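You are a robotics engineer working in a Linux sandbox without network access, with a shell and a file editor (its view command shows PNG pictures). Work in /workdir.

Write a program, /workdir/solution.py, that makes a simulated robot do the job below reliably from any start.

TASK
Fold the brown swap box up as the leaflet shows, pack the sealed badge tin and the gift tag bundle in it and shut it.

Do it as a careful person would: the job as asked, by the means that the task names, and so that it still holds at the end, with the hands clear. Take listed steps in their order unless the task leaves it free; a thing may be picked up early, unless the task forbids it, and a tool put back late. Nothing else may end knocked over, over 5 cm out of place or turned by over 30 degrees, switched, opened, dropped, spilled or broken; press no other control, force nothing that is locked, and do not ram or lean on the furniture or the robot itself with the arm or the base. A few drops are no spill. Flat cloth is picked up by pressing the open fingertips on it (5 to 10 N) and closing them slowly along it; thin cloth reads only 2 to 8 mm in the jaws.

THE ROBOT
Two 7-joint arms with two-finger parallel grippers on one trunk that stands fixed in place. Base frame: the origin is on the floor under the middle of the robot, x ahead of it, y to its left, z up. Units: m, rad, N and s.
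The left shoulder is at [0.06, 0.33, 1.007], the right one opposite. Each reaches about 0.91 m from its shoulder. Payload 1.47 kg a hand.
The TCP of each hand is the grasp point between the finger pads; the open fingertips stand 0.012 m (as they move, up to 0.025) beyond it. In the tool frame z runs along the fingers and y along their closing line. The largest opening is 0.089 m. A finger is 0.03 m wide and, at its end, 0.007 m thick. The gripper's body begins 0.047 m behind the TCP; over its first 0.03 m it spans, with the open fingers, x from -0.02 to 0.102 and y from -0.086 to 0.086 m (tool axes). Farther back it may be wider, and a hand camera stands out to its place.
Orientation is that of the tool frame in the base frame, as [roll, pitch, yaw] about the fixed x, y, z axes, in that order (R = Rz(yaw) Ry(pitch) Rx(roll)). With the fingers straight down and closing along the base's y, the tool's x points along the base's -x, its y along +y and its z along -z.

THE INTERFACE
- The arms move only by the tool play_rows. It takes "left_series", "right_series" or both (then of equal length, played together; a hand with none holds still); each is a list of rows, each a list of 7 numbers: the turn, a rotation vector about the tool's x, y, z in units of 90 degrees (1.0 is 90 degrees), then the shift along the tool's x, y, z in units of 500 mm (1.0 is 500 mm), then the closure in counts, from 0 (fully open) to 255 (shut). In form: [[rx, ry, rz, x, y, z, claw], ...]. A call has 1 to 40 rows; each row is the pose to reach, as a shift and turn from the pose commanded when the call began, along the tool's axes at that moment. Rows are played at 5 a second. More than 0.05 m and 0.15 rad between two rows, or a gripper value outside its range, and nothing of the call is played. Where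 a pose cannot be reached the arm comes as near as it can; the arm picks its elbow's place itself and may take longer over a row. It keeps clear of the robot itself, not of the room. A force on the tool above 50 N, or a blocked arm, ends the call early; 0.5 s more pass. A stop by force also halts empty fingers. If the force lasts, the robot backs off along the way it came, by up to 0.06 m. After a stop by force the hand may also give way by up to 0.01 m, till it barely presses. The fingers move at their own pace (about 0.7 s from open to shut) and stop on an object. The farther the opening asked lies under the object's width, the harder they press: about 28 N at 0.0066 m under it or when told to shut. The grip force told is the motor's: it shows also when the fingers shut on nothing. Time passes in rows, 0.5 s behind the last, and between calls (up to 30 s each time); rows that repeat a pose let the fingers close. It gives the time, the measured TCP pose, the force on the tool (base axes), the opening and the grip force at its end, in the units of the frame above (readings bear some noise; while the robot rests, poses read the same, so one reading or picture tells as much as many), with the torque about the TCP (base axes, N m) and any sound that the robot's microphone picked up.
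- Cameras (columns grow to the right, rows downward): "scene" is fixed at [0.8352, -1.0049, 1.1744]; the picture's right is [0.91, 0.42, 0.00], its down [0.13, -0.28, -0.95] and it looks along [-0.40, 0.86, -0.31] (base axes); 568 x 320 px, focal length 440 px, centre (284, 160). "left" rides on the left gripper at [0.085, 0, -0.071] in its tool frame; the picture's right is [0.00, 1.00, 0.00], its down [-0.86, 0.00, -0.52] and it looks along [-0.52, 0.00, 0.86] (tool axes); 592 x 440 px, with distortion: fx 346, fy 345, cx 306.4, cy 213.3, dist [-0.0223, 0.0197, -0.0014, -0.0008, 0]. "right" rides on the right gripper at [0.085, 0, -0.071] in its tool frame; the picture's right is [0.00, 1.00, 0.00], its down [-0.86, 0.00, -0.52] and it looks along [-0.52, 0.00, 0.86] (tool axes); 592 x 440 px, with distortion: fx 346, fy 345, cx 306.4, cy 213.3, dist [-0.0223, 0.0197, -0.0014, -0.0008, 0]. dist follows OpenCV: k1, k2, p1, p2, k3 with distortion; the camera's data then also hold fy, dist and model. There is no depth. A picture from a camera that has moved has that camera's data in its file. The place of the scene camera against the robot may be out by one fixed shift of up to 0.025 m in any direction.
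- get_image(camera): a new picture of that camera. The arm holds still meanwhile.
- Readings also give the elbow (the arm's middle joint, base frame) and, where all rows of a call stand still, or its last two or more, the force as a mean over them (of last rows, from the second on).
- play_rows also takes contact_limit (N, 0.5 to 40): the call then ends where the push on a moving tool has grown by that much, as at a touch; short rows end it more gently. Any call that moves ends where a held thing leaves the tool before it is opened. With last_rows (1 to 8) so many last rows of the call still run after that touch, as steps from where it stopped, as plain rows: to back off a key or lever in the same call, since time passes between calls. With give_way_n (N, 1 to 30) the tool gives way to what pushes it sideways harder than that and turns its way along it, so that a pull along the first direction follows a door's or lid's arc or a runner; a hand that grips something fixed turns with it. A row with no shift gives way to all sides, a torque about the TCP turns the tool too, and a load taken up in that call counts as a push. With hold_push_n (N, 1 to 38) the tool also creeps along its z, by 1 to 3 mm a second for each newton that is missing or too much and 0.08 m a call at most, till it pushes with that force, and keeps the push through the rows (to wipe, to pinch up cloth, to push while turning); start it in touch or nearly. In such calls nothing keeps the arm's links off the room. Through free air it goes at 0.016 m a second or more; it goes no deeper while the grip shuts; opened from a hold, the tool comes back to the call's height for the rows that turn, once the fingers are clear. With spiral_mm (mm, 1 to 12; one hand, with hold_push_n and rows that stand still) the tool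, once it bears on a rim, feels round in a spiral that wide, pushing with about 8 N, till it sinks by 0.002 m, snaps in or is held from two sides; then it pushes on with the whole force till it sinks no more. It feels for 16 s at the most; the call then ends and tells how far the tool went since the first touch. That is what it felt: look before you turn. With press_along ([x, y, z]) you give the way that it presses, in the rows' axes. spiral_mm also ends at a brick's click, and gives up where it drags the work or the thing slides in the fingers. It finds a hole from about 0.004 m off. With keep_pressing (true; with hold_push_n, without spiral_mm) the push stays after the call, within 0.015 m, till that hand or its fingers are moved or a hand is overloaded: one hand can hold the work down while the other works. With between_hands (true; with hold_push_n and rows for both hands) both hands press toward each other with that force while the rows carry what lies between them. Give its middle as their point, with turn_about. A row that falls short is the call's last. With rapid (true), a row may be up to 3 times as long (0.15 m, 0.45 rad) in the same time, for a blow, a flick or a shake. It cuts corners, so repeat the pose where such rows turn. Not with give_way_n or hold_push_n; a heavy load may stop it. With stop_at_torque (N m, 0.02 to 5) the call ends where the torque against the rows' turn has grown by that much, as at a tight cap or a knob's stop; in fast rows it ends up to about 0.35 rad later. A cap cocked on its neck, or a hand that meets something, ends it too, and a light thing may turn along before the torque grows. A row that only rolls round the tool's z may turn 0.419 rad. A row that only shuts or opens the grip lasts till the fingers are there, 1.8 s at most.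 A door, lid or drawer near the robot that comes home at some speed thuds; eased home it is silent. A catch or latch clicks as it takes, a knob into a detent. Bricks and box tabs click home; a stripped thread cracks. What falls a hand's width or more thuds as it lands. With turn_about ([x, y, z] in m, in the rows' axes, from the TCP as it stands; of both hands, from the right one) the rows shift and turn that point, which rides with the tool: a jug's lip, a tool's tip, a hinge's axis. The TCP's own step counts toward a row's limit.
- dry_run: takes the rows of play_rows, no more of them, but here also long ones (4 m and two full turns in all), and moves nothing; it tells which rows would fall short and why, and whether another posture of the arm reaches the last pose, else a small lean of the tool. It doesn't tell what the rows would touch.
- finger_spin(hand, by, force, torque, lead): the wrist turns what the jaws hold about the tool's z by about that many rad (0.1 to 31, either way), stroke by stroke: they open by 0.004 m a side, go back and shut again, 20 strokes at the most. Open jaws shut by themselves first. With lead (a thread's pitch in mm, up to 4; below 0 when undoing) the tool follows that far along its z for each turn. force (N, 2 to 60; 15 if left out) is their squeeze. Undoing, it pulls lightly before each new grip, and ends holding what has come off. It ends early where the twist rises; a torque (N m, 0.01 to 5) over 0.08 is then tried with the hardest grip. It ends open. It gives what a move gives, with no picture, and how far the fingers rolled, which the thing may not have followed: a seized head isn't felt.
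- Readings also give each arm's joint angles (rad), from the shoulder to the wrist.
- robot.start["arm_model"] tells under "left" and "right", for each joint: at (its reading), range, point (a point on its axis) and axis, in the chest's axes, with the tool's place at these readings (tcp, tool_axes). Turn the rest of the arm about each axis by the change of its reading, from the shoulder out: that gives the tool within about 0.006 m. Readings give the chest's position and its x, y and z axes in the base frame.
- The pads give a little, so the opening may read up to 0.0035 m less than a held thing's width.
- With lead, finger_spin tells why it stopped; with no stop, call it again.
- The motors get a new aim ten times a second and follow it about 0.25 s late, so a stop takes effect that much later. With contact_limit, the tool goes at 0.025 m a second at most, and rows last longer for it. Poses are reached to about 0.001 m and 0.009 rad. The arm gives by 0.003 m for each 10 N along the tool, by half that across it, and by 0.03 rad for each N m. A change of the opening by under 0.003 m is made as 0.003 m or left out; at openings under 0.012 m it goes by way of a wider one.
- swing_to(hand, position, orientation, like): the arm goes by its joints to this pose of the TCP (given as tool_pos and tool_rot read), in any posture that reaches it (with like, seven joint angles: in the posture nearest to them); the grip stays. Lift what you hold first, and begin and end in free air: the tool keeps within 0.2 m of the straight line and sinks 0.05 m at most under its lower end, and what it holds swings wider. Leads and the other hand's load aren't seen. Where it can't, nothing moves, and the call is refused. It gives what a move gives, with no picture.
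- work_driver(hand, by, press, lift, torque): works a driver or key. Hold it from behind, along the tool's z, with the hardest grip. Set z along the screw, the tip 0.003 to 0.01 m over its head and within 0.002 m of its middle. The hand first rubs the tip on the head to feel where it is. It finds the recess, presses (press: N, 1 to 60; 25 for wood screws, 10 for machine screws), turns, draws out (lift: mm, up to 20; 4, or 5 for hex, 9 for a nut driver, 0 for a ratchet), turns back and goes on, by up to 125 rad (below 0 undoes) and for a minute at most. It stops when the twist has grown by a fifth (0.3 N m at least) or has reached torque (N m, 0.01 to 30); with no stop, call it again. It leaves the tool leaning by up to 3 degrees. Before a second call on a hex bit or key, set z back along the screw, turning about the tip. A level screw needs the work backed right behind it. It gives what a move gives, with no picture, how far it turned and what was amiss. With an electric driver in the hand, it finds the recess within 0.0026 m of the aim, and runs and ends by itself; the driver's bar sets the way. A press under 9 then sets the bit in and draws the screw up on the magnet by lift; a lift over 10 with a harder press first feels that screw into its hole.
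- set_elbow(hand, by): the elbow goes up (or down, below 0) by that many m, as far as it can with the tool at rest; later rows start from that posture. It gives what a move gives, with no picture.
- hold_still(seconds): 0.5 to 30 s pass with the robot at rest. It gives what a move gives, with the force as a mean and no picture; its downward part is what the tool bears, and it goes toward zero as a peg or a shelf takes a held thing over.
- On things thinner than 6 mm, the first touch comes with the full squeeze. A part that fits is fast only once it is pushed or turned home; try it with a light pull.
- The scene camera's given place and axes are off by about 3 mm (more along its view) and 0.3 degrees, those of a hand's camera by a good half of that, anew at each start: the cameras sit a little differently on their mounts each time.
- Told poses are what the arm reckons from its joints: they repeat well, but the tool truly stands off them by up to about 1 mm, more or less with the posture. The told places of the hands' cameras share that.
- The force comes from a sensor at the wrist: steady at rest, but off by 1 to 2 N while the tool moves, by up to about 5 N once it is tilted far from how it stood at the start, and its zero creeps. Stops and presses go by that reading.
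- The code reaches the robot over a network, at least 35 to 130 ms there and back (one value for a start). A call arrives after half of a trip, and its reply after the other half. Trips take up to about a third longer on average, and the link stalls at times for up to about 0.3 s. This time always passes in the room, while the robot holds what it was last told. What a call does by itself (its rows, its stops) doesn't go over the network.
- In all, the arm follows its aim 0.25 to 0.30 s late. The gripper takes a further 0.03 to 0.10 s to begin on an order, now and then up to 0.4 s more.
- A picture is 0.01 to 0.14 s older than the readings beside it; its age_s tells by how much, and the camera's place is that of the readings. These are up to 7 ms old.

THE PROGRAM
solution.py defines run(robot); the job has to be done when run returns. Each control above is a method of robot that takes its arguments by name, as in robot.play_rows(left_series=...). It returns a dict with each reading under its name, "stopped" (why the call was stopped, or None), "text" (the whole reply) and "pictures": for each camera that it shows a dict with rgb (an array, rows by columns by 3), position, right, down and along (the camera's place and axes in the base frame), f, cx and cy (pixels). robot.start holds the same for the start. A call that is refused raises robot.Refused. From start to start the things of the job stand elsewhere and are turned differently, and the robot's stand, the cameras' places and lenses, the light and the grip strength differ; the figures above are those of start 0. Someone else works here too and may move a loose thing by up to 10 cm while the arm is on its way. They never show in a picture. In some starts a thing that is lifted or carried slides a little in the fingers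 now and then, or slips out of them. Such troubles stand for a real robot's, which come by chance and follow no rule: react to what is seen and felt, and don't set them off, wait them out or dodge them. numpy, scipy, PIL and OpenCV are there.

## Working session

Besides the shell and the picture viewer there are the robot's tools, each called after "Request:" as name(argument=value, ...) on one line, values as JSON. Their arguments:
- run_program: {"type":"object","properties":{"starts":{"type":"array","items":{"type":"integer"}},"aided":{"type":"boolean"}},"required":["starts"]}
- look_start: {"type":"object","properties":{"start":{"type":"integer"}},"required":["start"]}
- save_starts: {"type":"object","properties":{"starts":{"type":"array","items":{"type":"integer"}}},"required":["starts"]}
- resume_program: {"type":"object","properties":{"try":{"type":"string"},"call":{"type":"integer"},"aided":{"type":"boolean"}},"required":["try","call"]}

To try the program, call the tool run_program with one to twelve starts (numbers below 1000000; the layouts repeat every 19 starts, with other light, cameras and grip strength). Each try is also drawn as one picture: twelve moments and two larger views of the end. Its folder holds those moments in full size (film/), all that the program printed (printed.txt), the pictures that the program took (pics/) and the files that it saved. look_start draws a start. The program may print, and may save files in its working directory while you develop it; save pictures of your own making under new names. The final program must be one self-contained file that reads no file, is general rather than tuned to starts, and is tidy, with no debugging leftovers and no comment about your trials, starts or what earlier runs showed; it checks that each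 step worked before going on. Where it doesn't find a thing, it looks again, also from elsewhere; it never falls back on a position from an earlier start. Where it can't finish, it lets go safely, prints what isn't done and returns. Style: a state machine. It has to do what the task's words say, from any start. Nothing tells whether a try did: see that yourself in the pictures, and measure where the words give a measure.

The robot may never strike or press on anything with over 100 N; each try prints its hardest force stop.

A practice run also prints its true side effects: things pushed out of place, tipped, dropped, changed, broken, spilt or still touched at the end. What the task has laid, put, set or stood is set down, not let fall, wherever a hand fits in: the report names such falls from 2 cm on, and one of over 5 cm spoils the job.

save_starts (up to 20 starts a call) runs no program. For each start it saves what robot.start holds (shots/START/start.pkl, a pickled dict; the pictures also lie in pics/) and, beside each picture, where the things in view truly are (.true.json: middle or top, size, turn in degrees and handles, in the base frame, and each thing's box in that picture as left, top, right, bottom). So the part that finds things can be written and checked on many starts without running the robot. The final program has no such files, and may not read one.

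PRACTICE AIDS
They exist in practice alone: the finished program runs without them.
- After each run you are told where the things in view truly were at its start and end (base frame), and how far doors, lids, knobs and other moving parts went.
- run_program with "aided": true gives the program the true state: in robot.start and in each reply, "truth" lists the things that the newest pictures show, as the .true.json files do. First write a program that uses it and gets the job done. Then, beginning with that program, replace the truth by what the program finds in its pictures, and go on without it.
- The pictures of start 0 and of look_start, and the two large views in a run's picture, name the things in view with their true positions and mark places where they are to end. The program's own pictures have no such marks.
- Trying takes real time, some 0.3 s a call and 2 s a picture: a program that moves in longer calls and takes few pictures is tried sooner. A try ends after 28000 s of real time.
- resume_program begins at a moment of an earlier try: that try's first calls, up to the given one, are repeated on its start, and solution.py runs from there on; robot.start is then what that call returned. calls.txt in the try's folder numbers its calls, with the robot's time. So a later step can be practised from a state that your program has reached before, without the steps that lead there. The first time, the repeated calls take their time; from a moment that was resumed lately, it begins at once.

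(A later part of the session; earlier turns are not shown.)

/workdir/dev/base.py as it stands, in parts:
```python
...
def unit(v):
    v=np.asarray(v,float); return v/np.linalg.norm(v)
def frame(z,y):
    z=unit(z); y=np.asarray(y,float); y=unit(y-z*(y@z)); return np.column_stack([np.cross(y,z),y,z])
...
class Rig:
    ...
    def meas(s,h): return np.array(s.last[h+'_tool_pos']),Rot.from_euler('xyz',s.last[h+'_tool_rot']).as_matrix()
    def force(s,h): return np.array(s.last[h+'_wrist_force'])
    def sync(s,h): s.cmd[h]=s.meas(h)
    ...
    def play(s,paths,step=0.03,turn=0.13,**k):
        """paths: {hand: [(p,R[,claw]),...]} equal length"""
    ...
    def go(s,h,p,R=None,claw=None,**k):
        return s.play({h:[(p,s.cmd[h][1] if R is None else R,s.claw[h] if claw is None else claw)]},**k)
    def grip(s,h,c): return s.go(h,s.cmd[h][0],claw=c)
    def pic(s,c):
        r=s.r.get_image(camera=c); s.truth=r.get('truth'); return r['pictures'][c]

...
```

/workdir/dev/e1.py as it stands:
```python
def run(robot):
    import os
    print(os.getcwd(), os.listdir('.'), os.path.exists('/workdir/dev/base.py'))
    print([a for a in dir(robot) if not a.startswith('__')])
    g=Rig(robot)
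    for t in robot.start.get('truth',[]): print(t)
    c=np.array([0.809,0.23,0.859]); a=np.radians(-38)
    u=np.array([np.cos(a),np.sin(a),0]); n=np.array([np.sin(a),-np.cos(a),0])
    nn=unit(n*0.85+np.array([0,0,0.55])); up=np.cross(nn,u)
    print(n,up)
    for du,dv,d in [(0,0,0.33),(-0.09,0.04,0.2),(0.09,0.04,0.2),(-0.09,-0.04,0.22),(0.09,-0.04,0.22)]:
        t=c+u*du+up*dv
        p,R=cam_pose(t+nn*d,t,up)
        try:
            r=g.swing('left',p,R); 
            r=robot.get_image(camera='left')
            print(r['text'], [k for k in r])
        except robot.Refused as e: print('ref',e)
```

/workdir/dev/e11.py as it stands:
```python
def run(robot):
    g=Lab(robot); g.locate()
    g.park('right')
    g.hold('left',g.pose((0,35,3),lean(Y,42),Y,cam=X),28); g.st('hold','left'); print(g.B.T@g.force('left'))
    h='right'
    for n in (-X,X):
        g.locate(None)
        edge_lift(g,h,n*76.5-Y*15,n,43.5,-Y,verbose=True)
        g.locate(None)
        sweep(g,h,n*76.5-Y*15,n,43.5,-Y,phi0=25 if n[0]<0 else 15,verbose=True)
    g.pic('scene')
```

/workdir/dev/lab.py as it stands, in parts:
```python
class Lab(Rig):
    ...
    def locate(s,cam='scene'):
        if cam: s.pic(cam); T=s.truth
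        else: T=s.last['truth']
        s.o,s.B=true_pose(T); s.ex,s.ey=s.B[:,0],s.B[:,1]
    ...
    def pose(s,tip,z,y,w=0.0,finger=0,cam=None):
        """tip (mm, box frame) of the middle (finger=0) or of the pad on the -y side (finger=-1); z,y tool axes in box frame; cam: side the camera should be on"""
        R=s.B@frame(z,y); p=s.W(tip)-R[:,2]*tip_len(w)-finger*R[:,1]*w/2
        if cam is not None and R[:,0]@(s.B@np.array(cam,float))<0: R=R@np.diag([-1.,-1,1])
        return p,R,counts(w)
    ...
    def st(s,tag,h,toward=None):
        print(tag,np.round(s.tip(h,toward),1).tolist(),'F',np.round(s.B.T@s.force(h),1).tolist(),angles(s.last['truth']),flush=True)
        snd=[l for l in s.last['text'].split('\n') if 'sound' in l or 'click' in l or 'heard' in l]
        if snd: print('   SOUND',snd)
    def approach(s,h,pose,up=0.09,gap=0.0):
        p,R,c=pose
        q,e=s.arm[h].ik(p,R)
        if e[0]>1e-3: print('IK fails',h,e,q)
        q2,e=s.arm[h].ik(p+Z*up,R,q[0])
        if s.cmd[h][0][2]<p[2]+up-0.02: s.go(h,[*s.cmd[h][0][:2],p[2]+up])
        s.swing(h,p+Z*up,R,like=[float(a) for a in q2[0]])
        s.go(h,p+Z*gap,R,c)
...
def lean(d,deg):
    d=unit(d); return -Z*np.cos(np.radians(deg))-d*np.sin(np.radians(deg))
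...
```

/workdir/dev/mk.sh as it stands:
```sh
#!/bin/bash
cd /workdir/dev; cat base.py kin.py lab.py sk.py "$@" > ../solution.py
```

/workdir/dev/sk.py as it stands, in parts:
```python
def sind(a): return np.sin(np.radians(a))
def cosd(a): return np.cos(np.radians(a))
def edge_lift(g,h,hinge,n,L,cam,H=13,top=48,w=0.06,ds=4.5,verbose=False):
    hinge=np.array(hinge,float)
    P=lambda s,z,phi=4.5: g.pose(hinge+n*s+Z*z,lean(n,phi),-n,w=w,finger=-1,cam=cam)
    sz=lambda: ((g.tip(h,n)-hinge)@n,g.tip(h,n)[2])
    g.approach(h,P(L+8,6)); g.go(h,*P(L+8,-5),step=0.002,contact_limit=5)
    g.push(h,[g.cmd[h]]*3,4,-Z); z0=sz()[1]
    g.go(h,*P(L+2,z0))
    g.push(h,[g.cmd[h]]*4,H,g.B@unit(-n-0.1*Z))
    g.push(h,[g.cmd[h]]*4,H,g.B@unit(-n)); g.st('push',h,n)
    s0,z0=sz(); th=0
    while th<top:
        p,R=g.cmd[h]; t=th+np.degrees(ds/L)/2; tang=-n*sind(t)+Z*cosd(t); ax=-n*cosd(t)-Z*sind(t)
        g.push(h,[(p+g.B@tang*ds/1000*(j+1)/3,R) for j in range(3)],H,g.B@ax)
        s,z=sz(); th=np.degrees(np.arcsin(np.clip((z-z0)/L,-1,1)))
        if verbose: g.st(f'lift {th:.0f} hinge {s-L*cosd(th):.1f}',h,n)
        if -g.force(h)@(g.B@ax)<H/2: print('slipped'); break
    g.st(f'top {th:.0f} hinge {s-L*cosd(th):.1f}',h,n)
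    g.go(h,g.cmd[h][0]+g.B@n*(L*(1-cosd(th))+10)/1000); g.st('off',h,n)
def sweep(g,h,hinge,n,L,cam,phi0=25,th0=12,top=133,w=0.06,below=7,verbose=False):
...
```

```bash
cd /workdir; cat $(ls -d runs/* | tail -1)/printed.txt
```

```text
hold [2.3, 36.3, 5.6] F [-9.0, 1.3, 27.6]  | box [0.556, 0.014, 0.736] -22.0 tilt 0
[-9.04508272  1.32532204 27.6       ]
push [-117.2, -13.7, 0.6] F [-11.4, -2.3, 7.4]  | box [0.558, 0.013, 0.736] -22.0 tilt 0
lift -0 hinge -5.5 [-114.5, -14.5, 0.6] F [-9.3, 0.0, 0.8]  | box [0.561, 0.012, 0.736] -22.0 tilt 0
lift 4 hinge -7.3 [-112.6, -15.0, 3.7] F [-10.3, -1.0, 0.0] LS=4 | box [0.562, 0.012, 0.736] -21.0 tilt 0
lift 8 hinge -8.7 [-110.9, -15.9, 6.8] F [-11.6, -0.7, -1.2] LS=8 | box [0.563, 0.012, 0.736] -21.0 tilt 0
lift 12 hinge -9.5 [-109.5, -16.1, 9.9] F [-13.0, -1.8, -1.0] LS=12 | box [0.564, 0.011, 0.736] -20.0 tilt 0
lift 19 hinge -10.1 [-107.5, -16.4, 15.0] F [-13.0, -1.8, -0.7] LS=19 | box [0.565, 0.011, 0.736] -20.0 tilt 0
lift 25 hinge -10.5 [-105.4, -16.2, 19.0] F [-13.4, -3.2, 1.0] LS=25 | box [0.565, 0.011, 0.736] -20.0 tilt 0
lift 34 hinge -10.9 [-101.7, -16.2, 25.0] F [-12.3, -2.9, 2.4] LS=34 | box [0.565, 0.011, 0.736] -20.0 tilt 0
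lift 41 hinge -11.2 [-98.2, -16.1, 29.1] F [-12.5, -3.5, 4.5] LS=41 | box [0.566, 0.011, 0.736] -20.0 tilt 0
lift 49 hinge -11.8 [-93.0, -15.8, 33.6] F [-11.4, -3.6, 6.8] LS=51 | box [0.566, 0.011, 0.736] -20.0 tilt 0
top 49 hinge -11.8 [-93.0, -15.8, 33.6] F [-11.4, -3.6, 6.8] LS=51 | box [0.566, 0.011, 0.736] -20.0 tilt 0
off [-107.4, -16.2, 31.0] F [0.1, 0.0, -0.1] LS=21 | box [0.566, 0.011, 0.736] -20.0 tilt 0
sweep 32 [-115.9, -14.8, 14.8] F [-16.2, -4.9, 4.4] LS=18 | box [0.566, 0.011, 0.736] -20.0 tilt 0
sweep 52 [-108.0, -14.6, 28.2] F [-18.8, -8.1, 11.8] LS=39 | box [0.567, 0.011, 0.736] -20.0 tilt 0
sweep 72 [-87.5, -14.1, 41.7] F [-9.3, -7.4, 17.2] LS=75 | box [0.567, 0.011, 0.736] -20.0 tilt 0
sweep 93 [-71.3, -15.0, 33.8] F [-4.0, 0.5, 0.0] LS=100 | box [0.567, 0.011, 0.736] -20.0 tilt 0
sweep 113 [-60.5, -15.4, 31.2] F [-4.4, 0.4, -0.6] LS=118 | box [0.567, 0.011, 0.736] -20.0 tilt 0
sweep 133 [-50.9, -15.6, 27.1] F [-6.3, -1.1, 2.3] LS=136 LFE=-2 LBE=-2 | box [0.567, 0.011, 0.736] -20.0 tilt 0
released [-86.8, -15.7, 60.9] F [0.3, 0.3, -0.3] LS=69 LFE=-1 LBE=-1 | box [0.567, 0.011, 0.736] -20.0 tilt 0
push [114.6, -17.0, 0.9] F [10.5, 0.2, 1.0] LS=69 LBE=-1 | box [0.564, 0.012, 0.736] -21.0 tilt 0
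lift 4 hinge -7.1 [112.8, -18.2, 3.9] F [11.4, -0.2, -0.7] LS=69 RS=4 LBE=-1 | box [0.562, 0.013, 0.736] -21.0 tilt 0
lift 10 hinge -8.0 [111.4, -19.2, 8.2] F [11.8, 0.4, -1.7] LS=69 RS=9 LBE=-1 | box [0.561, 0.013, 0.736] -21.0 tilt 0
lift 14 hinge -9.0 [109.7, -19.6, 11.3] F [12.3, -0.1, -1.7] LS=69 RS=14 LBE=-1 | box [0.561, 0.013, 0.736] -22.0 tilt 0
lift 21 hinge -9.7 [107.4, -19.9, 16.6] F [12.1, -1.1, -0.6] LS=69 RS=21 LBE=-1 | box [0.56, 0.013, 0.736] -22.0 tilt 0
lift 27 hinge -10.4 [104.8, -20.0, 20.8] F [12.7, -0.8, 0.8] LS=69 RS=28 LBE=-1 | box [0.56, 0.013, 0.736] -22.0 tilt 0
lift 35 hinge -10.4 [101.8, -20.1, 25.8] F [11.7, -1.8, 2.3] LS=69 RS=35 LBE=-1 | box [0.56, 0.013, 0.736] -22.0 tilt 0
lift 42 hinge -10.6 [98.3, -19.9, 29.9] F [12.0, -2.9, 4.8] LS=69 RS=42 LBE=-1 | box [0.559, 0.013, 0.736] -22.0 tilt 0
lift 49 hinge -10.7 [94.3, -19.7, 33.8] F [11.3, -3.9, 6.1] LS=69 RS=50 LBE=-1 | box [0.559, 0.013, 0.736] -22.0 tilt 0
top 49 hinge -10.7 [94.3, -19.7, 33.8] F [11.3, -3.9, 6.1] LS=69 RS=50 LBE=-1 | box [0.559, 0.013, 0.736] -22.0 tilt 0
off [106.8, -15.3, 25.1] F [0.6, 0.0, -0.1] LS=69 RS=21 LBE=-1 | box [0.559, 0.013, 0.736] -22.0 tilt 0
sweep 32 [101.6, -11.2, 9.7] F [-0.2, 0.2, -0.1] LS=69 RS=9 LBE=-1 | box [0.56, 0.013, 0.736] -22.0 tilt 0
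sweep 52 [91.8, -11.8, 20.0] F [-0.2, 0.2, -0.4] LS=69 RS=10 LBE=-1 | box [0.56, 0.013, 0.736] -22.0 tilt 0
sweep 72 [79.4, -12.0, 26.7] F [0.5, 0.3, -0.3] LS=69 RS=10 LFE=-1 LBE=-1 | box [0.56, 0.013, 0.736] -22.0 tilt 0
sweep 93 [67.1, -12.1, 29.7] F [0.1, 0.0, -0.5] LS=69 RS=10 LFE=-1 LBE=-1 | box [0.56, 0.013, 0.736] -22.0 tilt 0
sweep 113 [54.0, -12.0, 27.2] F [0.5, 0.2, 0.0] LS=69 RS=10 LFE=-1 LBE=-1 | box [0.56, 0.013, 0.736] -22.0 tilt 0
sweep 133 [43.6, -12.3, 22.5] F [0.1, 0.5, -0.3] LS=69 RS=10 LFE=-1 LBE=-1 | box [0.56, 0.013, 0.736] -22.0 tilt 0
released [86.8, -12.1, 56.0] F [0.4, 0.1, -0.4] LS=69 RS=10 LBE=-1 | box [0.56, 0.013, 0.736] -22.0 tilt 0
```

```bash
cd /workdir; python3 - <<'EOF'
s=open('dev/sk.py').read()
s=s.replace("g.go(h,g.cmd[h][0]+g.B@n*(L*(1-cosd(th))+10)/1000); g.st('off',h,n)","g.go(h,g.cmd[h][0]+g.B@(n*(L*(1-cosd(th))+20)+Z*8)/1000); g.sync(h); g.st('off',h,n)")
open('dev/sk.py','w').write(s)
s=open('dev/lab.py').read()
s=s.replace("""'F',np.round(s.B.T@s.force(h),1).tolist(),""","""'F',np.round(s.B.T@s.force(h),1).tolist(),'d',np.round(s.B.T@(s.meas(h)[0]-s.cmd[h][0])*1000,1).tolist(),""")
open('dev/lab.py','w').write(s)
s=open('dev/base.py').read()
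s=s.replace("""f" | box {b['centre']} {b['yaw']} tilt {b['tilt']}\"""","""f" |{b['centre'][0]*1000:.0f},{b['centre'][1]*1000:.0f},{b['yaw']:.0f}"+(f" tilt {b['tilt']} z {b['centre'][2]}" if b['tilt'] else '')""")
open('dev/base.py','w').write(s)
EOF
sed -i 's/-Y,verbose=True)$/-Y)/' dev/e11.py; dev/mk.sh e11.py
```

```text
(no output)
```

Request:
run_program(starts=[10], aided=true)

```text
start 10: the program ran to its end; ended at 92 s after 63 calls; force stops 0; side effects: swap box is still touched; picture: runs/018_start10/film.png
truly, at the start (base frame, m): brown swap box middle [0.553, 0.015, 0.736], turned -22.0 degrees; sealed badge tin middle [0.817, 0.031, 0.743], turned -119.0 degrees; brown swap box inside top [0.554, 0.016, 0.738], turned -22.0 degrees; gift tag bundle middle [0.451, 0.208, 0.743], turned -78.0 degrees; brown swap box left lid wing middle [0.544, 0.228, 0.736], turned to 0.0 degrees (shut 90.0, open 0.0); brown swap box left back ear middle [0.499, 0.142, 0.736], turned to 0.0 degrees (shut 90.0, open 0.0); brown swap box inner wall middle [0.498, -0.122, 0.736], turned to 0.0 degrees (shut 90.0, open 0.0); brown swap box wall top middle [0.507, -0.099, 0.736], turned to 0.0 degrees (shut 90.0, open 0.0); brown swap box front wall middle [0.517, -0.076, 0.736], turned to -0.0 degrees (shut 90.0, open 0.0); brown swap box lid middle [0.625, 0.192, 0.736], turned to 0.0 degrees (shut 90.0, open 0.0); brown swap box lid flap middle [0.658, 0.274, 0.736], turned to 0.0 degrees (shut 90.0, open 0.0); brown swap box left front ear middle [0.425, -0.042, 0.736], turned to -0.0 degrees (shut 90.0, open 0.0); brown swap box back wall middle [0.59, 0.106, 0.736], turned to -0.0 degrees (shut 90.0, open 0.0); brown swap box right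 front ear middle [0.607, -0.115, 0.736], turned to -0.0 degrees (shut 90.0, open 0.0); brown swap box left side middle [0.462, 0.051, 0.736], turned to 0.0 degrees (shut 90.0, open 0.0); tape measure case middle [0.319, 0.007, 0.771], turned -30.0 degrees
truly, at the end (base frame, m): brown swap box middle [0.559, 0.013, 0.736], turned -23.0 degrees; sealed badge tin middle [0.817, 0.031, 0.743], turned -119.0 degrees; brown swap box inside top [0.559, 0.015, 0.738], turned -23.0 degrees; gift tag bundle middle [0.451, 0.208, 0.743], turned -78.0 degrees; brown swap box back wall middle [0.596, 0.104, 0.737], turned to 0.1 degrees (shut 90.0, open 0.0); brown swap box right side middle [0.639, -0.02, 0.756], turned to 62.6 degrees (shut 90.0, open 0.0); brown swap box left back ear middle [0.517, 0.136, 0.756], turned to 0.1 degrees (shut 90.0, open 0.0); brown swap box right back ear middle [0.676, 0.07, 0.755], turned to 0.1 degrees (shut 90.0, open 0.0); brown swap box left side middle [0.479, 0.046, 0.756], turned to 64.3 degrees (shut 90.0, open 0.0); brown swap box right front ear middle [0.6, -0.113, 0.756], turned to 0.0 degrees (shut 90.0, open 0.0); brown swap box front wall middle [0.521, -0.078, 0.737], turned to 0.0 degrees (shut 90.0, open 0.0); brown swap box lid middle [0.632, 0.19, 0.737], turned to -0.1 degrees (shut 90.0, open 0.0); brown swap box wall top middle [0.512, -0.101, 0.737], turned to -0.0 degrees (shut 90.0, open 0.0); brown swap box left lid wing middle [0.552, 0.226, 0.737], turned to -0.0 degrees (shut 90.0, open 0.0); brown swap box right lid wing middle [0.715, 0.158, 0.737], turned to -0.0 degrees (shut 90.0, open 0.0); brown swap box inner wall middle [0.502, -0.123, 0.737], turned to -0.0 degrees (shut 90.0, open 0.0)
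truly, parts that move: brown swap box left lid wing turns from 90 (shut) to 0 (open) degrees: 0 at the start, 0 to 0 on the way, -0 at the end; brown swap box left back ear turns from 90 (shut) to 0 (open) degrees: 0 at the start, 0 to 0.1 on the way, 0.1 at the end; brown swap box inner wall turns from 90 (shut) to 0 (open) degrees: 0 at the start, 0 to 0 on the way, -0 at the end; brown swap box wall top turns from 90 (shut) to 0 (open) degrees: 0 at the start, 0 to 0 on the way, -0 at the end; brown swap box front wall turns from 90 (shut) to 0 (open) degrees: -0 at the start, -0 to -0 on the way, 0 at the end; brown swap box lid turns from 90 (shut) to 0 (open) degrees: 0 at the start, -0.1 to 0 on the way, -0.1 at the end; brown swap box lid flap turns from 90 (shut) to 0 (open) degrees: 0 at the start, 0 to 0 on the way, 0 at the end; brown swap box left front ear turns from 90 (shut) to 0 (open) degrees: -0 at the start, -0 to -0 on the way, 0 at the end
hold [3.2, 36.3, 6.0] F [-8.7, 1.8, 28.6] d [0.0, 0.0, 0.0]  |556,14,-22
[-8.69286163  1.79001582 28.6       ]
push [-117.0, -13.7, 0.9] F [-10.8, -2.6, 7.6] d [0.0, 0.0, 0.0]  |559,13,-22
top 50 hinge -11.8 [-92.7, -15.7, 34.1] F [-11.8, -5.3, 7.5] d [0.0, 0.0, 0.0] LS=51 |566,11,-20
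off [-117.3, -15.7, 38.8] F [0.2, -0.1, 0.0] d [0.0, 0.0, 0.0] LS=21 |566,11,-20
sweep 32 [-113.2, -14.8, 16.1] F [-2.7, -1.2, -0.5] d [-1.8, 0.3, -0.8] LS=29 |566,11,-20
sweep 52 [-105.4, -14.4, 26.5] F [-5.8, -1.0, 1.3] d [-3.5, 0.7, -0.7] LS=47 |566,11,-20
sweep 72 [-92.7, -14.1, 34.0] F [-3.8, 0.2, 0.6] d [-3.0, 1.0, 0.0] LS=68 |566,11,-20
sweep 93 [-80.0, -13.7, 36.6] F [-4.3, -1.4, 1.9] d [-3.0, 1.3, 0.3] LS=88 |566,11,-20
sweep 113 [-66.8, -13.9, 35.3] F [-2.9, -0.3, 2.7] d [-1.8, 1.1, 1.1] LS=109 |566,11,-20
sweep 133 [-55.6, -13.7, 29.8] F [-2.1, -0.7, 3.1] d [-1.2, 1.3, 1.9] LS=128 |566,11,-20
released [-96.2, -14.5, 63.0] F [-0.1, -0.0, -0.1] d [-0.6, 0.4, 0.0] LS=64 |566,11,-20
push [115.0, -17.7, 0.9] F [10.4, 0.8, 0.8] d [0.0, 0.0, 0.0] LS=64 |562,12,-21
top 55 hinge -10.7 [90.9, -19.7, 36.5] F [10.6, -3.4, 6.9] d [0.0, 0.0, 0.0] LS=64 RS=56 |558,13,-22
off [117.2, -15.6, 34.1] F [0.1, 0.1, -0.2] d [0.0, 0.0, 0.0] LS=64 RS=25 |558,13,-22
sweep 32 [112.8, -14.9, 16.6] F [1.6, 0.5, -1.0] d [0.2, 0.1, 0.1] LS=64 RS=30 |559,13,-22
sweep 52 [103.8, -15.0, 28.1] F [4.1, -0.0, -1.3] d [0.9, 0.1, 1.2] LS=64 RS=50 |559,13,-22
sweep 72 [92.0, -14.9, 35.5] F [4.6, -0.2, 0.1] d [1.7, 0.1, 1.7] LS=64 RS=69 |559,13,-22
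sweep 93 [78.3, -14.9, 38.6] F [3.8, 0.9, 0.7] d [1.4, 0.2, 2.3] LS=64 RS=89 |559,13,-22
sweep 113 [66.7, -15.0, 37.6] F [3.4, -0.0, 2.4] d [1.7, 0.2, 3.3] LS=64 RS=106 |559,13,-22
sweep 133 [55.6, -14.6, 31.5] F [2.4, -0.5, 3.4] d [1.1, 0.6, 3.5] LS=64 RS=125 |559,13,-23
released [95.8, -14.9, 63.4] F [-0.2, 0.5, -0.4] d [-0.8, 0.3, 0.4] LS=64 RS=63 |559,13,-23
```

```bash
cd /workdir
cat >> dev/sk.py <<'EOF'
def tang(g,name):
    return {t['name']:t for t in g.last['truth']}['brown swap box '+name]['now']
def fold_ear(g,h,sx,sy,ths,yaxis,cam,top=140,r=32,verbose=True,z=-Z):
    H=np.array([sx*76.5,sy*73.2,1.5]); u=np.array([sx*cosd(ths),0,sind(ths)]); m=np.array([-sx*sind(ths),0,cosd(ths)])
    Rb=frame(z,yaxis)
    def at(e):
        d=sy*Y*cosd(e)+m*sind(e); o=sy*Y*sind(e)-m*cosd(e)
        c=H+u*34+d*r; oh=unit(o*[1,1,0])
        off=1.5+16*abs(oh@Rb[:,0])+12.5*abs(oh@Rb[:,1])
        return g.pose(c+oh*off+Rb[:,2]*14,z,yaxis,cam=cam)
    g.approach(h,at(-20),up=0.06)
    es=np.linspace(-20,top,25)[1:]
    for k in range(0,24,4 if verbose else 24):
        g.play({h:[at(e) for e in es[k:k+(4 if verbose else 24)]]}); g.st(f'ear {es[min(k+3,23)]:.0f}',h)
    g.play({h:[at(e) for e in (120,100,80,65)]}); g.go(h,g.cmd[h][0]+Z*0.05); g.st('released',h)
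EOF
cat > dev/e12.py <<'EOF'
def run(robot):
    g=Lab(robot); g.locate()
    h='right'
    fold_ear(g,h,1,-1,63,X,-Y,top=165)
    g.locate(None)
    fold_ear(g,h,-1,-1,64,X,-Y,top=150)
    g.pic('scene'); g.pic('right')
EOF
dev/mk.sh e12.py
```

```text
(no output)
```

Request:
resume_program(try="018_start10", call=63, aided=true)

```text
start 10: the program ran to its end; ended at 123 s after 23 calls; force stops 0; side effects: swap box is still touched; picture: runs/019_start10/film.png
truly, at the start (base frame, m): brown swap box middle [0.553, 0.015, 0.736], turned -22.0 degrees; sealed badge tin middle [0.817, 0.031, 0.743], turned -119.0 degrees; brown swap box inside top [0.554, 0.016, 0.738], turned -22.0 degrees; gift tag bundle middle [0.451, 0.208, 0.743], turned -78.0 degrees; brown swap box left lid wing middle [0.544, 0.228, 0.736], turned to 0.0 degrees (shut 90.0, open 0.0); brown swap box left back ear middle [0.499, 0.142, 0.736], turned to 0.0 degrees (shut 90.0, open 0.0); brown swap box inner wall middle [0.498, -0.122, 0.736], turned to 0.0 degrees (shut 90.0, open 0.0); brown swap box wall top middle [0.507, -0.099, 0.736], turned to 0.0 degrees (shut 90.0, open 0.0); brown swap box front wall middle [0.517, -0.076, 0.736], turned to -0.0 degrees (shut 90.0, open 0.0); brown swap box lid middle [0.625, 0.192, 0.736], turned to 0.0 degrees (shut 90.0, open 0.0); brown swap box lid flap middle [0.658, 0.274, 0.736], turned to 0.0 degrees (shut 90.0, open 0.0); brown swap box left front ear middle [0.425, -0.042, 0.736], turned to -0.0 degrees (shut 90.0, open 0.0); brown swap box back wall middle [0.59, 0.106, 0.736], turned to -0.0 degrees (shut 90.0, open 0.0); brown swap box right front ear middle [0.607, -0.115, 0.736], turned to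 -0.0 degrees (shut 90.0, open 0.0); brown swap box left side middle [0.462, 0.051, 0.736], turned to 0.0 degrees (shut 90.0, open 0.0); tape measure case middle [0.319, 0.007, 0.771], turned -30.0 degrees
truly, at the end (base frame, m): brown swap box middle [0.559, 0.013, 0.736], turned -23.0 degrees; sealed badge tin middle [0.817, 0.031, 0.743], turned -119.0 degrees; brown swap box inside top [0.56, 0.014, 0.738], turned -23.0 degrees; gift tag bundle middle [0.451, 0.208, 0.743], turned -78.0 degrees; brown swap box back wall middle [0.597, 0.103, 0.737], turned to 0.1 degrees (shut 90.0, open 0.0); brown swap box left front ear middle [0.468, -0.036, 0.768], turned to 74.2 degrees (shut 90.0, open 0.0); brown swap box left back ear middle [0.517, 0.136, 0.755], turned to 0.1 degrees (shut 90.0, open 0.0); brown swap box right back ear middle [0.678, 0.069, 0.755], turned to 0.1 degrees (shut 90.0, open 0.0); brown swap box left side middle [0.479, 0.047, 0.755], turned to 59.5 degrees (shut 90.0, open 0.0); brown swap box right side middle [0.641, -0.021, 0.755], turned to 57.8 degrees (shut 90.0, open 0.0); brown swap box front wall middle [0.521, -0.078, 0.737], turned to 0.0 degrees (shut 90.0, open 0.0); brown swap box wall top middle [0.512, -0.101, 0.737], turned to -0.0 degrees (shut 90.0, open 0.0); brown swap box inner wall middle [0.502, -0.123, 0.737], turned to -0.0 degrees (shut 90.0, open 0.0); brown swap box lid middle [0.633, 0.189, 0.737], turned to -0.1 degrees (shut 90.0, open 0.0); brown swap box right front ear middle [0.59, -0.083, 0.769], turned to 82.4 degrees (shut 90.0, open 0.0); tape measure case middle [0.319, 0.007, 0.771], turned -30.0 degrees
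truly, parts that move: brown swap box left lid wing turns from 90 (shut) to 0 (open) degrees: 0 at the start, 0 to 0 on the way, -0 at the end; brown swap box left back ear turns from 90 (shut) to 0 (open) degrees: 0 at the start, 0 to 0.1 on the way, 0.1 at the end; brown swap box inner wall turns from 90 (shut) to 0 (open) degrees: 0 at the start, 0 to 0 on the way, -0 at the end; brown swap box wall top turns from 90 (shut) to 0 (open) degrees: 0 at the start, 0 to 0 on the way, -0 at the end; brown swap box front wall turns from 90 (shut) to 0 (open) degrees: -0 at the start, -0 to -0 on the way, 0 at the end; brown swap box lid turns from 90 (shut) to 0 (open) degrees: 0 at the start, -0.1 to 0 on the way, -0.1 at the end; brown swap box lid flap turns from 90 (shut) to 0 (open) degrees: 0 at the start, 0 to 0 on the way, 0 at the end; brown swap box left front ear turns from 90 (shut) to 0 (open) degrees: -0 at the start, -0 to 147.6 on the way, 74.2 at the end
ear 11 [103.3, -109.5, 20.5] F [0.6, 0.5, -0.2] d [-0.0, -1.3, -0.1] LS=64 RS=67 RFE=8 |559,13,-23
ear 42 [88.8, -113.6, 27.8] F [1.3, 0.0, -0.6] d [0.5, -1.2, 0.3] LS=64 RS=76 RFE=21 |559,13,-23
ear 72 [70.5, -103.3, 31.9] F [0.3, -1.0, -0.2] d [0.3, -0.9, 0.2] LS=64 RS=79 RFE=54 |559,13,-23
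ear 103 [59.4, -86.6, 31.7] F [0.6, -1.4, 0.4] d [-0.7, -1.5, -0.3] LS=64 RS=76 RFE=98 |559,13,-23
ear 134 [56.9, -68.4, 28.0] F [-0.2, -0.6, 0.3] d [-0.4, -1.0, -0.3] LS=64 RS=64 RFE=131 |559,13,-23
ear 165 [66.8, -48.4, 21.2] F [-0.1, -0.0, 0.1] d [-0.5, -0.9, -0.4] LS=64 RS=58 RFE=162 |559,13,-23
released [73.7, -107.3, 80.7] F [0.4, 0.1, -0.4] d [-0.6, -1.2, -0.3] LS=64 RS=58 RFE=82 |559,13,-23
ear 8 [-104.0, -107.7, 21.2] F [-0.9, 0.7, -0.2] d [-0.5, -0.1, 1.1] LS=68 RS=58 LFE=7 RFE=82 |559,13,-23
ear 37 [-90.7, -112.5, 27.7] F [-1.0, 0.0, -0.9] d [-0.1, 0.0, 1.2] LS=78 RS=58 LFE=16 RFE=82 |559,13,-23
ear 65 [-73.8, -106.5, 32.1] F [-1.0, 0.1, 0.4] d [-0.4, -0.3, 1.3] LS=81 RS=58 LFE=44 RFE=82 |559,13,-23
ear 93 [-61.4, -89.7, 32.9] F [-0.4, -0.5, -0.1] d [0.4, -0.2, 0.8] LS=79 RS=58 LFE=90 RFE=82 |559,13,-23
ear 122 [-56.6, -75.2, 31.2] F [0.1, -0.7, 0.5] d [-0.1, 0.1, 1.2] LS=68 RS=58 LFE=120 RFE=82 |559,13,-23
ear 150 [-60.0, -56.3, 26.3] F [0.4, -0.5, -0.3] d [-0.3, 0.4, 1.2] LS=62 RS=58 LFE=148 RFE=82 |559,13,-23
released [-73.8, -107.0, 81.8] F [0.2, -0.1, -0.3] d [-0.4, -0.8, 1.0] LS=60 RS=58 LFE=74 RFE=82 |559,13,-23
```

```bash
cd /workdir
tail -3 runs/019*/calls.txt
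cat > dev/e13.py <<'EOF'
def run(robot):
    g=Lab(robot); g.locate()
    h='right'; n=-Y; hinge=n*76.5
    edge_lift(g,h,hinge,n,89.5,X,H=8,top=35,ds=8,verbose=True)
    g.locate(None); g.pic('scene')
    w=0.03
    P=lambda s,z,phi: g.pose(hinge+n*s+Z*z,lean(n,phi),-n,w=w,finger=-1,cam=X)
    def at(th,r=80):
        phi=np.interp(th,[45,90],[25,5])
        b=(89.5-r)
        if th+phi<90: return P(89.5*cosd(th)+1.5*sind(th)-b*sind(phi),max(1.5+89.5*sind(th)-1.5*cosd(th)-b*cosd(phi),6),phi)
        return P(r*cosd(th)+1.5*sind(th),1.5+r*sind(th)-1.5*cosd(th),phi)
    p,R,c=at(8)
    g.go(h,p+g.B@n*0.012+Z*0.02,R,c); g.play({h:[(p+g.B@n*0.012,R,c),(p,R,c)]},step=0.01)
    for a in (20,40,60,75):
        g.play({h:[at(t) for t in np.linspace(a-10,a+(10 if a<60 else 5 if a<75 else 15),5)]}); g.st(f'fw {a}',h,n)
    g.pic('scene')
    def roll(a,r=35): return P(-r*sind(a)+1.5*cosd(a),44.6+r*cosd(a)+1.5*sind(a),5)
    for a in (20,40,60,80,100,120,135):
        g.play({h:[roll(t) for t in np.linspace(a-15,a,4)]}); g.st(f'roll {a}',h,n)
    g.pic('scene'); g.pic('right')
    g.play({h:[roll(t) for t in (110,90,60,30,0)]+[P(35,85,5),P(45,110,5)]}); g.st('released',h,n)
    g.pic('scene'); g.pic('right')
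EOF
dev/mk.sh e13.py
```

```text
84 122.6 s play_rows
85 122.7 s get_image
86 122.8 s get_image
```

Request:
resume_program(try="019_start10", call=86, aided=true)

```text
start 10: the program ran to its end; ended at 169 s after 37 calls; force stops 0; side effects: swap box is still touched; picture: runs/020_start10/film.png
truly, at the start (base frame, m): brown swap box middle [0.553, 0.015, 0.736], turned -22.0 degrees; sealed badge tin middle [0.817, 0.031, 0.743], turned -119.0 degrees; brown swap box inside top [0.554, 0.016, 0.738], turned -22.0 degrees; gift tag bundle middle [0.451, 0.208, 0.743], turned -78.0 degrees; brown swap box left lid wing middle [0.544, 0.228, 0.736], turned to 0.0 degrees (shut 90.0, open 0.0); brown swap box left back ear middle [0.499, 0.142, 0.736], turned to 0.0 degrees (shut 90.0, open 0.0); brown swap box inner wall middle [0.498, -0.122, 0.736], turned to 0.0 degrees (shut 90.0, open 0.0); brown swap box wall top middle [0.507, -0.099, 0.736], turned to 0.0 degrees (shut 90.0, open 0.0); brown swap box front wall middle [0.517, -0.076, 0.736], turned to -0.0 degrees (shut 90.0, open 0.0); brown swap box lid middle [0.625, 0.192, 0.736], turned to 0.0 degrees (shut 90.0, open 0.0); brown swap box lid flap middle [0.658, 0.274, 0.736], turned to 0.0 degrees (shut 90.0, open 0.0); brown swap box left front ear middle [0.425, -0.042, 0.736], turned to -0.0 degrees (shut 90.0, open 0.0); brown swap box back wall middle [0.59, 0.106, 0.736], turned to -0.0 degrees (shut 90.0, open 0.0); brown swap box right front ear middle [0.607, -0.115, 0.736], turned to -0.0 degrees (shut 90.0, open 0.0); brown swap box left side middle [0.462, 0.051, 0.736], turned to 0.0 degrees (shut 90.0, open 0.0); tape measure case middle [0.319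, 0.007, 0.771], turned -30.0 degrees
truly, at the end (base frame, m): brown swap box middle [0.56, 0.013, 0.736], turned -23.0 degrees; sealed badge tin middle [0.817, 0.031, 0.743], turned -119.0 degrees; brown swap box inside top [0.561, 0.015, 0.738], turned -23.0 degrees; gift tag bundle middle [0.451, 0.208, 0.743], turned -78.0 degrees; brown swap box back wall middle [0.599, 0.104, 0.737], turned to 0.1 degrees (shut 90.0, open 0.0); brown swap box left back ear middle [0.518, 0.137, 0.755], turned to 0.1 degrees (shut 90.0, open 0.0); brown swap box right back ear middle [0.679, 0.068, 0.755], turned to 0.1 degrees (shut 90.0, open 0.0); brown swap box left side middle [0.48, 0.047, 0.755], turned to 59.5 degrees (shut 90.0, open 0.0); brown swap box right side middle [0.641, -0.021, 0.755], turned to 57.8 degrees (shut 90.0, open 0.0); brown swap box right front ear middle [0.59, -0.083, 0.769], turned to 82.4 degrees (shut 90.0, open 0.0); brown swap box left front ear middle [0.469, -0.036, 0.768], turned to 74.2 degrees (shut 90.0, open 0.0); brown swap box front wall middle [0.522, -0.077, 0.737], turned to 0.0 degrees (shut 90.0, open 0.0); brown swap box wall top middle [0.512, -0.1, 0.737], turned to 4.6 degrees (shut 90.0, open 0.0); brown swap box inner wall middle [0.502, -0.123, 0.738], turned to -1.5 degrees (shut 90.0, open 0.0); brown swap box lid middle [0.635, 0.189, 0.737], turned to -0.1 degrees (shut 90.0, open 0.0); brown swap box left lid wing middle [0.555, 0.226, 0.737], turned to -0.0 degrees (shut 90.0, open 0.0)
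truly, parts that move: brown swap box left lid wing turns from 90 (shut) to 0 (open) degrees: 0 at the start, 0 to 0 on the way, -0 at the end; brown swap box left back ear turns from 90 (shut) to 0 (open) degrees: 0 at the start, 0 to 0.1 on the way, 0.1 at the end; brown swap box inner wall turns from 90 (shut) to 0 (open) degrees: 0 at the start, -2.2 to 13.9 on the way, -1.5 at the end; brown swap box wall top turns from 90 (shut) to 0 (open) degrees: 0 at the start, 0 to 22.8 on the way, 4.6 at the end; brown swap box front wall turns from 90 (shut) to 0 (open) degrees: -0 at the start, -0 to 15.2 on the way, 0 at the end; brown swap box lid turns from 90 (shut) to 0 (open) degrees: 0 at the start, -0.1 to 0 on the way, -0.1 at the end; brown swap box lid flap turns from 90 (shut) to 0 (open) degrees: 0 at the start, 0 to 0 on the way, 0 at the end; brown swap box left front ear turns from 90 (shut) to 0 (open) degrees: -0 at the start, -0 to 147.6 on the way, 74.2 at the end
 12.8] F [1.9, -6.7, 0.2] d [0.0, 0.0, 0.0] LS=60 RS=58 LFE=74 RFE=82 FW=4 WT=4 IW=4 |560,13,-23
lift 12 hinge -0.9 [0.7, -163.1, 19.6] F [1.0, -7.7, 0.5] d [0.0, 0.0, 0.0] LS=60 RS=58 LFE=74 RFE=82 FW=6 WT=7 IW=6 |560,13,-23
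lift 18 hinge -1.4 [0.8, -160.2, 28.4] F [0.6, -6.7, 0.4] d [0.0, 0.0, 0.0] LS=60 RS=58 LFE=74 RFE=82 FW=9 WT=10 IW=9 |560,13,-23
lift 23 hinge -2.2 [0.8, -156.7, 35.7] F [0.6, -7.0, 1.4] d [0.0, 0.0, 0.0] LS=60 RS=58 LFE=74 RFE=82 FW=12 WT=12 IW=11 |560,13,-23
lift 28 hinge -3.1 [0.6, -152.3, 43.0] F [0.7, -7.0, 1.4] d [0.0, 0.0, 0.0] LS=60 RS=58 LFE=74 RFE=82 FW=15 WT=15 IW=14 |560,13,-23
lift 33 hinge -5.9 [0.7, -145.9, 49.2] F [0.4, -5.5, 1.0] d [0.0, 0.0, 0.0] LS=60 RS=58 LFE=74 RFE=82 FW=15 WT=23 IW=14 |560,13,-23
lift 37 hinge -12.0 [-0.3, -135.9, 54.8] F [0.2, -0.0, -0.2] d [0.0, 0.0, 0.0] LS=60 RS=58 LFE=74 RFE=82 WT=5 IW=-1 |560,13,-23
slipped
top 37 hinge -12.0 [-0.3, -135.9, 54.8] F [0.2, -0.0, -0.2] d [0.0, 0.0, 0.0] LS=60 RS=58 LFE=74 RFE=82 WT=5 IW=-1 |560,13,-23
off [-0.4, -174.3, 62.5] F [0.3, 0.1, 0.1] d [0.0, 0.0, 0.0] LS=60 RS=58 LFE=74 RFE=82 WT=5 IW=-1 |560,13,-23
fw 20 [-0.9, -150.8, 36.1] F [-0.2, 0.7, 0.0] d [-0.8, 0.3, -0.2] LS=60 RS=58 LFE=74 RFE=82 WT=5 IW=-2 |560,13,-23
fw 40 [0.4, -131.5, 59.8] F [0.1, 0.1, -0.2] d [0.4, 0.2, -0.4] LS=60 RS=58 LFE=74 RFE=82 WT=5 IW=-2 |560,13,-23
fw 60 [0.1, -113.5, 72.1] F [0.3, 0.3, -0.2] d [0.3, -0.2, -0.8] LS=60 RS=58 LFE=74 RFE=82 WT=5 IW=-2 |560,13,-23
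fw 75 [0.6, -78.2, 81.0] F [-0.0, 0.3, -0.4] d [0.8, 0.1, -0.5] LS=60 RS=58 LFE=74 RFE=82 WT=5 IW=-2 |560,13,-23
roll 20 [0.3, -66.5, 77.7] F [0.1, 0.3, -0.1] d [0.5, -0.2, -0.3] LS=60 RS=58 LFE=74 RFE=82 WT=5 IW=-2 |560,13,-23
roll 40 [0.7, -55.4, 72.3] F [0.1, 0.0, 0.0] d [0.8, 0.1, -0.1] LS=60 RS=58 LFE=74 RFE=82 WT=5 IW=-2 |560,13,-23
roll 60 [0.4, -46.9, 63.0] F [0.0, 0.0, -0.2] d [0.6, 0.4, -0.4] LS=60 RS=58 LFE=74 RFE=82 WT=5 IW=-2 |560,13,-23
roll 80 [0.4, -43.1, 51.9] F [0.8, -0.0, 0.1] d [0.5, -0.5, -0.3] LS=60 RS=58 LFE=74 RFE=82 WT=5 IW=-2 |560,13,-23
roll 100 [-0.3, -41.8, 39.5] F [0.7, 0.4, 0.0] d [-0.2, 0.3, -0.5] LS=60 RS=58 LFE=74 RFE=82 WT=5 IW=-2 |560,13,-23
roll 120 [-0.1, -46.3, 28.0] F [0.3, 0.4, 0.1] d [0.1, -0.5, -0.4] LS=60 RS=58 LFE=74 RFE=82 WT=5 IW=-2 |560,13,-23
roll 135 [0.6, -50.9, 20.4] F [0.6, 0.2, -0.2] d [0.7, 0.2, -0.5] LS=60 RS=58 LFE=74 RFE=82 WT=5 IW=-2 |560,13,-23
released [0.4, -120.7, 109.9] F [0.2, 0.3, 0.3] d [0.6, 1.1, -0.1] LS=60 RS=58 LFE=74 RFE=82 WT=5 IW=-2 |560,13,-23
```

```bash
cd /workdir
sed -i 's/edge_lift(g,h,hinge,n,89.5,X,H=8,top=35,ds=8,verbose=True)/edge_lift(g,h,n*121,n,45,X,H=14,top=58,ds=4,verbose=True)/; s/g.locate(None); g.pic(.scene.)/g.pic("scene"); return/' dev/e13.py; dev/mk.sh e13.py
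```

```text
(no output)
```

Request:
resume_program(try="019_start10", call=86, aided=true)

```text
start 10: the program ran to its end; ended at 151 s after 22 calls; force stops 0; side effects: swap box is still touched; picture: runs/021_start10/film.png
truly, at the start (base frame, m): brown swap box middle [0.553, 0.015, 0.736], turned -22.0 degrees; sealed badge tin middle [0.817, 0.031, 0.743], turned -119.0 degrees; brown swap box inside top [0.554, 0.016, 0.738], turned -22.0 degrees; gift tag bundle middle [0.451, 0.208, 0.743], turned -78.0 degrees; brown swap box left lid wing middle [0.544, 0.228, 0.736], turned to 0.0 degrees (shut 90.0, open 0.0); brown swap box left back ear middle [0.499, 0.142, 0.736], turned to 0.0 degrees (shut 90.0, open 0.0); brown swap box inner wall middle [0.498, -0.122, 0.736], turned to 0.0 degrees (shut 90.0, open 0.0); brown swap box wall top middle [0.507, -0.099, 0.736], turned to 0.0 degrees (shut 90.0, open 0.0); brown swap box front wall middle [0.517, -0.076, 0.736], turned to -0.0 degrees (shut 90.0, open 0.0); brown swap box lid middle [0.625, 0.192, 0.736], turned to 0.0 degrees (shut 90.0, open 0.0); brown swap box lid flap middle [0.658, 0.274, 0.736], turned to 0.0 degrees (shut 90.0, open 0.0); brown swap box left front ear middle [0.425, -0.042, 0.736], turned to -0.0 degrees (shut 90.0, open 0.0); brown swap box back wall middle [0.59, 0.106, 0.736], turned to -0.0 degrees (shut 90.0, open 0.0); brown swap box right front ear middle [0.607, -0.115, 0.736], turned to -0.0 degrees (shut 90.0, open 0.0); brown swap box left side middle [0.462, 0.051, 0.736], turned to 0.0 degrees (shut 90.0, open 0.0); tape measure case middle [0.319, 0.007, 0.771], turned -30.0 degrees
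truly, at the end (base frame, m): brown swap box middle [0.561, 0.015, 0.736], turned -23.0 degrees; sealed badge tin middle [0.817, 0.031, 0.743], turned -119.0 degrees; brown swap box inside top [0.562, 0.017, 0.738], turned -23.0 degrees; gift tag bundle middle [0.451, 0.208, 0.743], turned -78.0 degrees; brown swap box back wall middle [0.599, 0.106, 0.737], turned to 0.0 degrees (shut 90.0, open 0.0); brown swap box inner wall middle [0.505, -0.118, 0.749], turned to 31.9 degrees (shut 90.0, open 0.0); brown swap box wall top middle [0.514, -0.098, 0.737], turned to 0.7 degrees (shut 90.0, open 0.0); brown swap box front wall middle [0.523, -0.075, 0.737], turned to 0.6 degrees (shut 90.0, open 0.0); brown swap box right back ear middle [0.68, 0.071, 0.755], turned to 0.1 degrees (shut 90.0, open 0.0); brown swap box left front ear middle [0.47, -0.034, 0.768], turned to 74.2 degrees (shut 90.0, open 0.0); brown swap box left side middle [0.481, 0.049, 0.755], turned to 59.5 degrees (shut 90.0, open 0.0); brown swap box right side middle [0.642, -0.019, 0.755], turned to 57.8 degrees (shut 90.0, open 0.0); brown swap box right front ear middle [0.592, -0.081, 0.769], turned to 82.4 degrees (shut 90.0, open 0.0); brown swap box lid middle [0.636, 0.191, 0.737], turned to -0.1 degrees (shut 90.0, open 0.0); brown swap box right lid wing middle [0.718, 0.16, 0.737], turned to -0.0 degrees (shut 90.0, open 0.0); tape measure case middle [0.319, 0.007, 0.771], turned -30.0 degrees
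truly, parts that move: brown swap box left lid wing turns from 90 (shut) to 0 (open) degrees: 0 at the start, 0 to 0 on the way, -0 at the end; brown swap box left back ear turns from 90 (shut) to 0 (open) degrees: 0 at the start, 0 to 0.1 on the way, 0.1 at the end; brown swap box inner wall turns from 90 (shut) to 0 (open) degrees: 0 at the start, 0 to 68.7 on the way, 31.9 at the end; brown swap box wall top turns from 90 (shut) to 0 (open) degrees: 0 at the start, 0 to 15 on the way, 0.7 at the end; brown swap box front wall turns from 90 (shut) to 0 (open) degrees: -0 at the start, -0.1 to 0.6 on the way, 0.6 at the end; brown swap box lid turns from 90 (shut) to 0 (open) degrees: 0 at the start, -0.1 to 0 on the way, -0.1 at the end; brown swap box lid flap turns from 90 (shut) to 0 (open) degrees: 0 at the start, 0 to 0 on the way, 0 at the end; brown swap box left front ear turns from 90 (shut) to 0 (open) degrees: -0 at the start, -0 to 74.2 on the way, 74.2 at the end
push [1.1, -166.1, 0.8] F [-2.9, -13.6, 9.7] d [0.0, 0.0, 0.0] LS=60 RS=58 LFE=74 RFE=82 |560,13,-23
lift 0 hinge -0.2 [1.2, -165.8, 0.8] F [-1.5, -12.5, 4.0] d [0.0, 0.0, 0.0] LS=60 RS=58 LFE=74 RFE=82 |560,13,-23
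lift 2 hinge -0.5 [1.0, -165.5, 2.7] F [0.9, -11.9, -0.3] d [0.0, 0.0, 0.0] LS=60 RS=58 LFE=74 RFE=82 WT=1 IW=1 |560,13,-23
lift 8 hinge -1.0 [0.9, -164.6, 6.8] F [1.1, -13.0, 0.7] d [0.0, 0.0, 0.0] LS=60 RS=58 LFE=74 RFE=82 WT=4 IW=4 |560,14,-23
lift 13 hinge -1.3 [1.1, -163.6, 10.7] F [0.0, -13.4, 1.0] d [0.0, 0.0, 0.0] LS=60 RS=58 LFE=74 RFE=82 WT=6 IW=6 |560,14,-23
lift 19 hinge -1.5 [1.1, -161.9, 15.7] F [-0.2, -13.4, 2.2] d [0.0, 0.0, 0.0] LS=60 RS=58 LFE=74 RFE=82 WT=10 IW=10 |561,14,-23
lift 25 hinge -2.2 [1.3, -159.5, 20.0] F [0.5, -12.9, 2.9] d [0.0, 0.0, 0.0] LS=60 RS=58 LFE=74 RFE=82 WT=13 IW=13 |561,14,-23
lift 31 hinge -2.4 [1.3, -157.2, 24.0] F [-0.7, -14.1, 4.4] d [0.0, 0.0, 0.0] LS=60 RS=58 LFE=74 RFE=82 WT=15 IW=17 |561,15,-23
lift 36 hinge -2.7 [1.3, -154.5, 27.5] F [-0.2, -12.9, 4.8] d [0.0, 0.0, 0.0] LS=60 RS=58 LFE=74 RFE=82 WT=15 IW=23 |561,15,-23
lift 44 hinge -3.6 [1.2, -149.9, 31.9] F [-0.6, -11.7, 7.2] d [0.0, 0.0, 0.0] LS=60 RS=58 LFE=74 RFE=82 WT=14 IW=32 |561,15,-23
lift 51 hinge -3.8 [1.3, -145.8, 35.6] F [-0.9, -10.3, 8.0] d [0.0, 0.0, 0.0] LS=60 RS=58 LFE=74 RFE=82 WT=12 IW=43 |561,15,-23
lift 57 hinge -5.1 [1.7, -140.6, 38.5] F [-0.6, -8.3, 8.7] d [0.0, 0.0, 0.0] LS=60 RS=58 LFE=74 RFE=82 WT=10 IW=54 |561,15,-23
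lift 61 hinge -9.7 [1.6, -133.3, 40.1] F [-0.3, -4.7, 7.9] d [0.0, 0.0, 0.0] LS=60 RS=58 LFE=74 RFE=82 WT=8 IW=69 |561,15,-23
top 61 hinge -9.7 [1.6, -133.3, 40.1] F [-0.3, -4.7, 7.9] d [0.0, 0.0, 0.0] LS=60 RS=58 LFE=74 RFE=82 WT=8 IW=69 |561,15,-23
off [0.3, -174.8, 43.7] F [0.5, 0.4, -0.3] d [0.0, 0.0, 0.0] LS=60 RS=58 LFE=74 RFE=82 FW=1 WT=1 IW=32 |561,15,-23
```

```bash
cd /workdir
tail -1 runs/021*/calls.txt
cat > dev/e14.py <<'EOF'
def run(robot):
    g=Lab(robot); g.locate()
    h='right'; n=-Y; hinge=n*76.5
    def P(s,z,phi,w=0.03): return g.pose(hinge+n*s+Z*z,lean(n,phi),-n,w=w,finger=-1,cam=X)
    e=lambda a: np.array([cosd(a),sind(a)])
    def Q(al,roll): return np.array([0,1.5])+43.1*e(al)+6.9*e(al+roll*0.3)
    def on(al,roll,r,w):
        t=al+roll; q=Q(al,roll)+r*e(t)+1.5*e(t-90)
        return P(q[0],q[1],90-t,w)
    g.go(h,*P(100,26,30)); g.play({h:[P(100,6,30),P(80,6,30)]},step=0.01); g.st('under',h,n)
    g.play({h:[P(72,12,28),on(0,65,19,0.03)]},step=0.005); g.st('ramp',h,n)
    g.play({h:[on(0,65,19,w) for w in (0.02,0.01,0.003)]}); g.grip(h,255); g.st('grip',h,n); print(g.last['right_width'])
    def ong(al,roll): p,R,c=on(al,roll,19,0.003); return p,R,255
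    for a in (15,30,50,70,90):
        g.play({h:[ong(t,65-t*0.6) for t in np.linspace(a-12,a,4)]}); g.st(f'fw {a}',h,n)
    g.pic('scene')
    g.play({h:[on(90,11,19,w) for w in (0.01,0.02,0.03)]}); g.st('open',h,n)
    def roll(a,r=33): return P(-r*sind(a)+1.5*cosd(a),44.6+r*cosd(a)+1.5*sind(a),3)
    for a in (30,50,70,90,110,130):
        g.play({h:[roll(t) for t in np.linspace(a-15,a,4)]}); g.st(f'roll {a}',h,n)
    g.pic('scene'); g.pic('right')
    g.play({h:[roll(t) for t in (110,90,60,30,0)]+[P(35,85,5),P(45,110,5)]}); g.st('released',h,n)
    g.pic('scene'); g.pic('right')
EOF
dev/mk.sh e14.py
```

```text
108 150.8 s get_image
```

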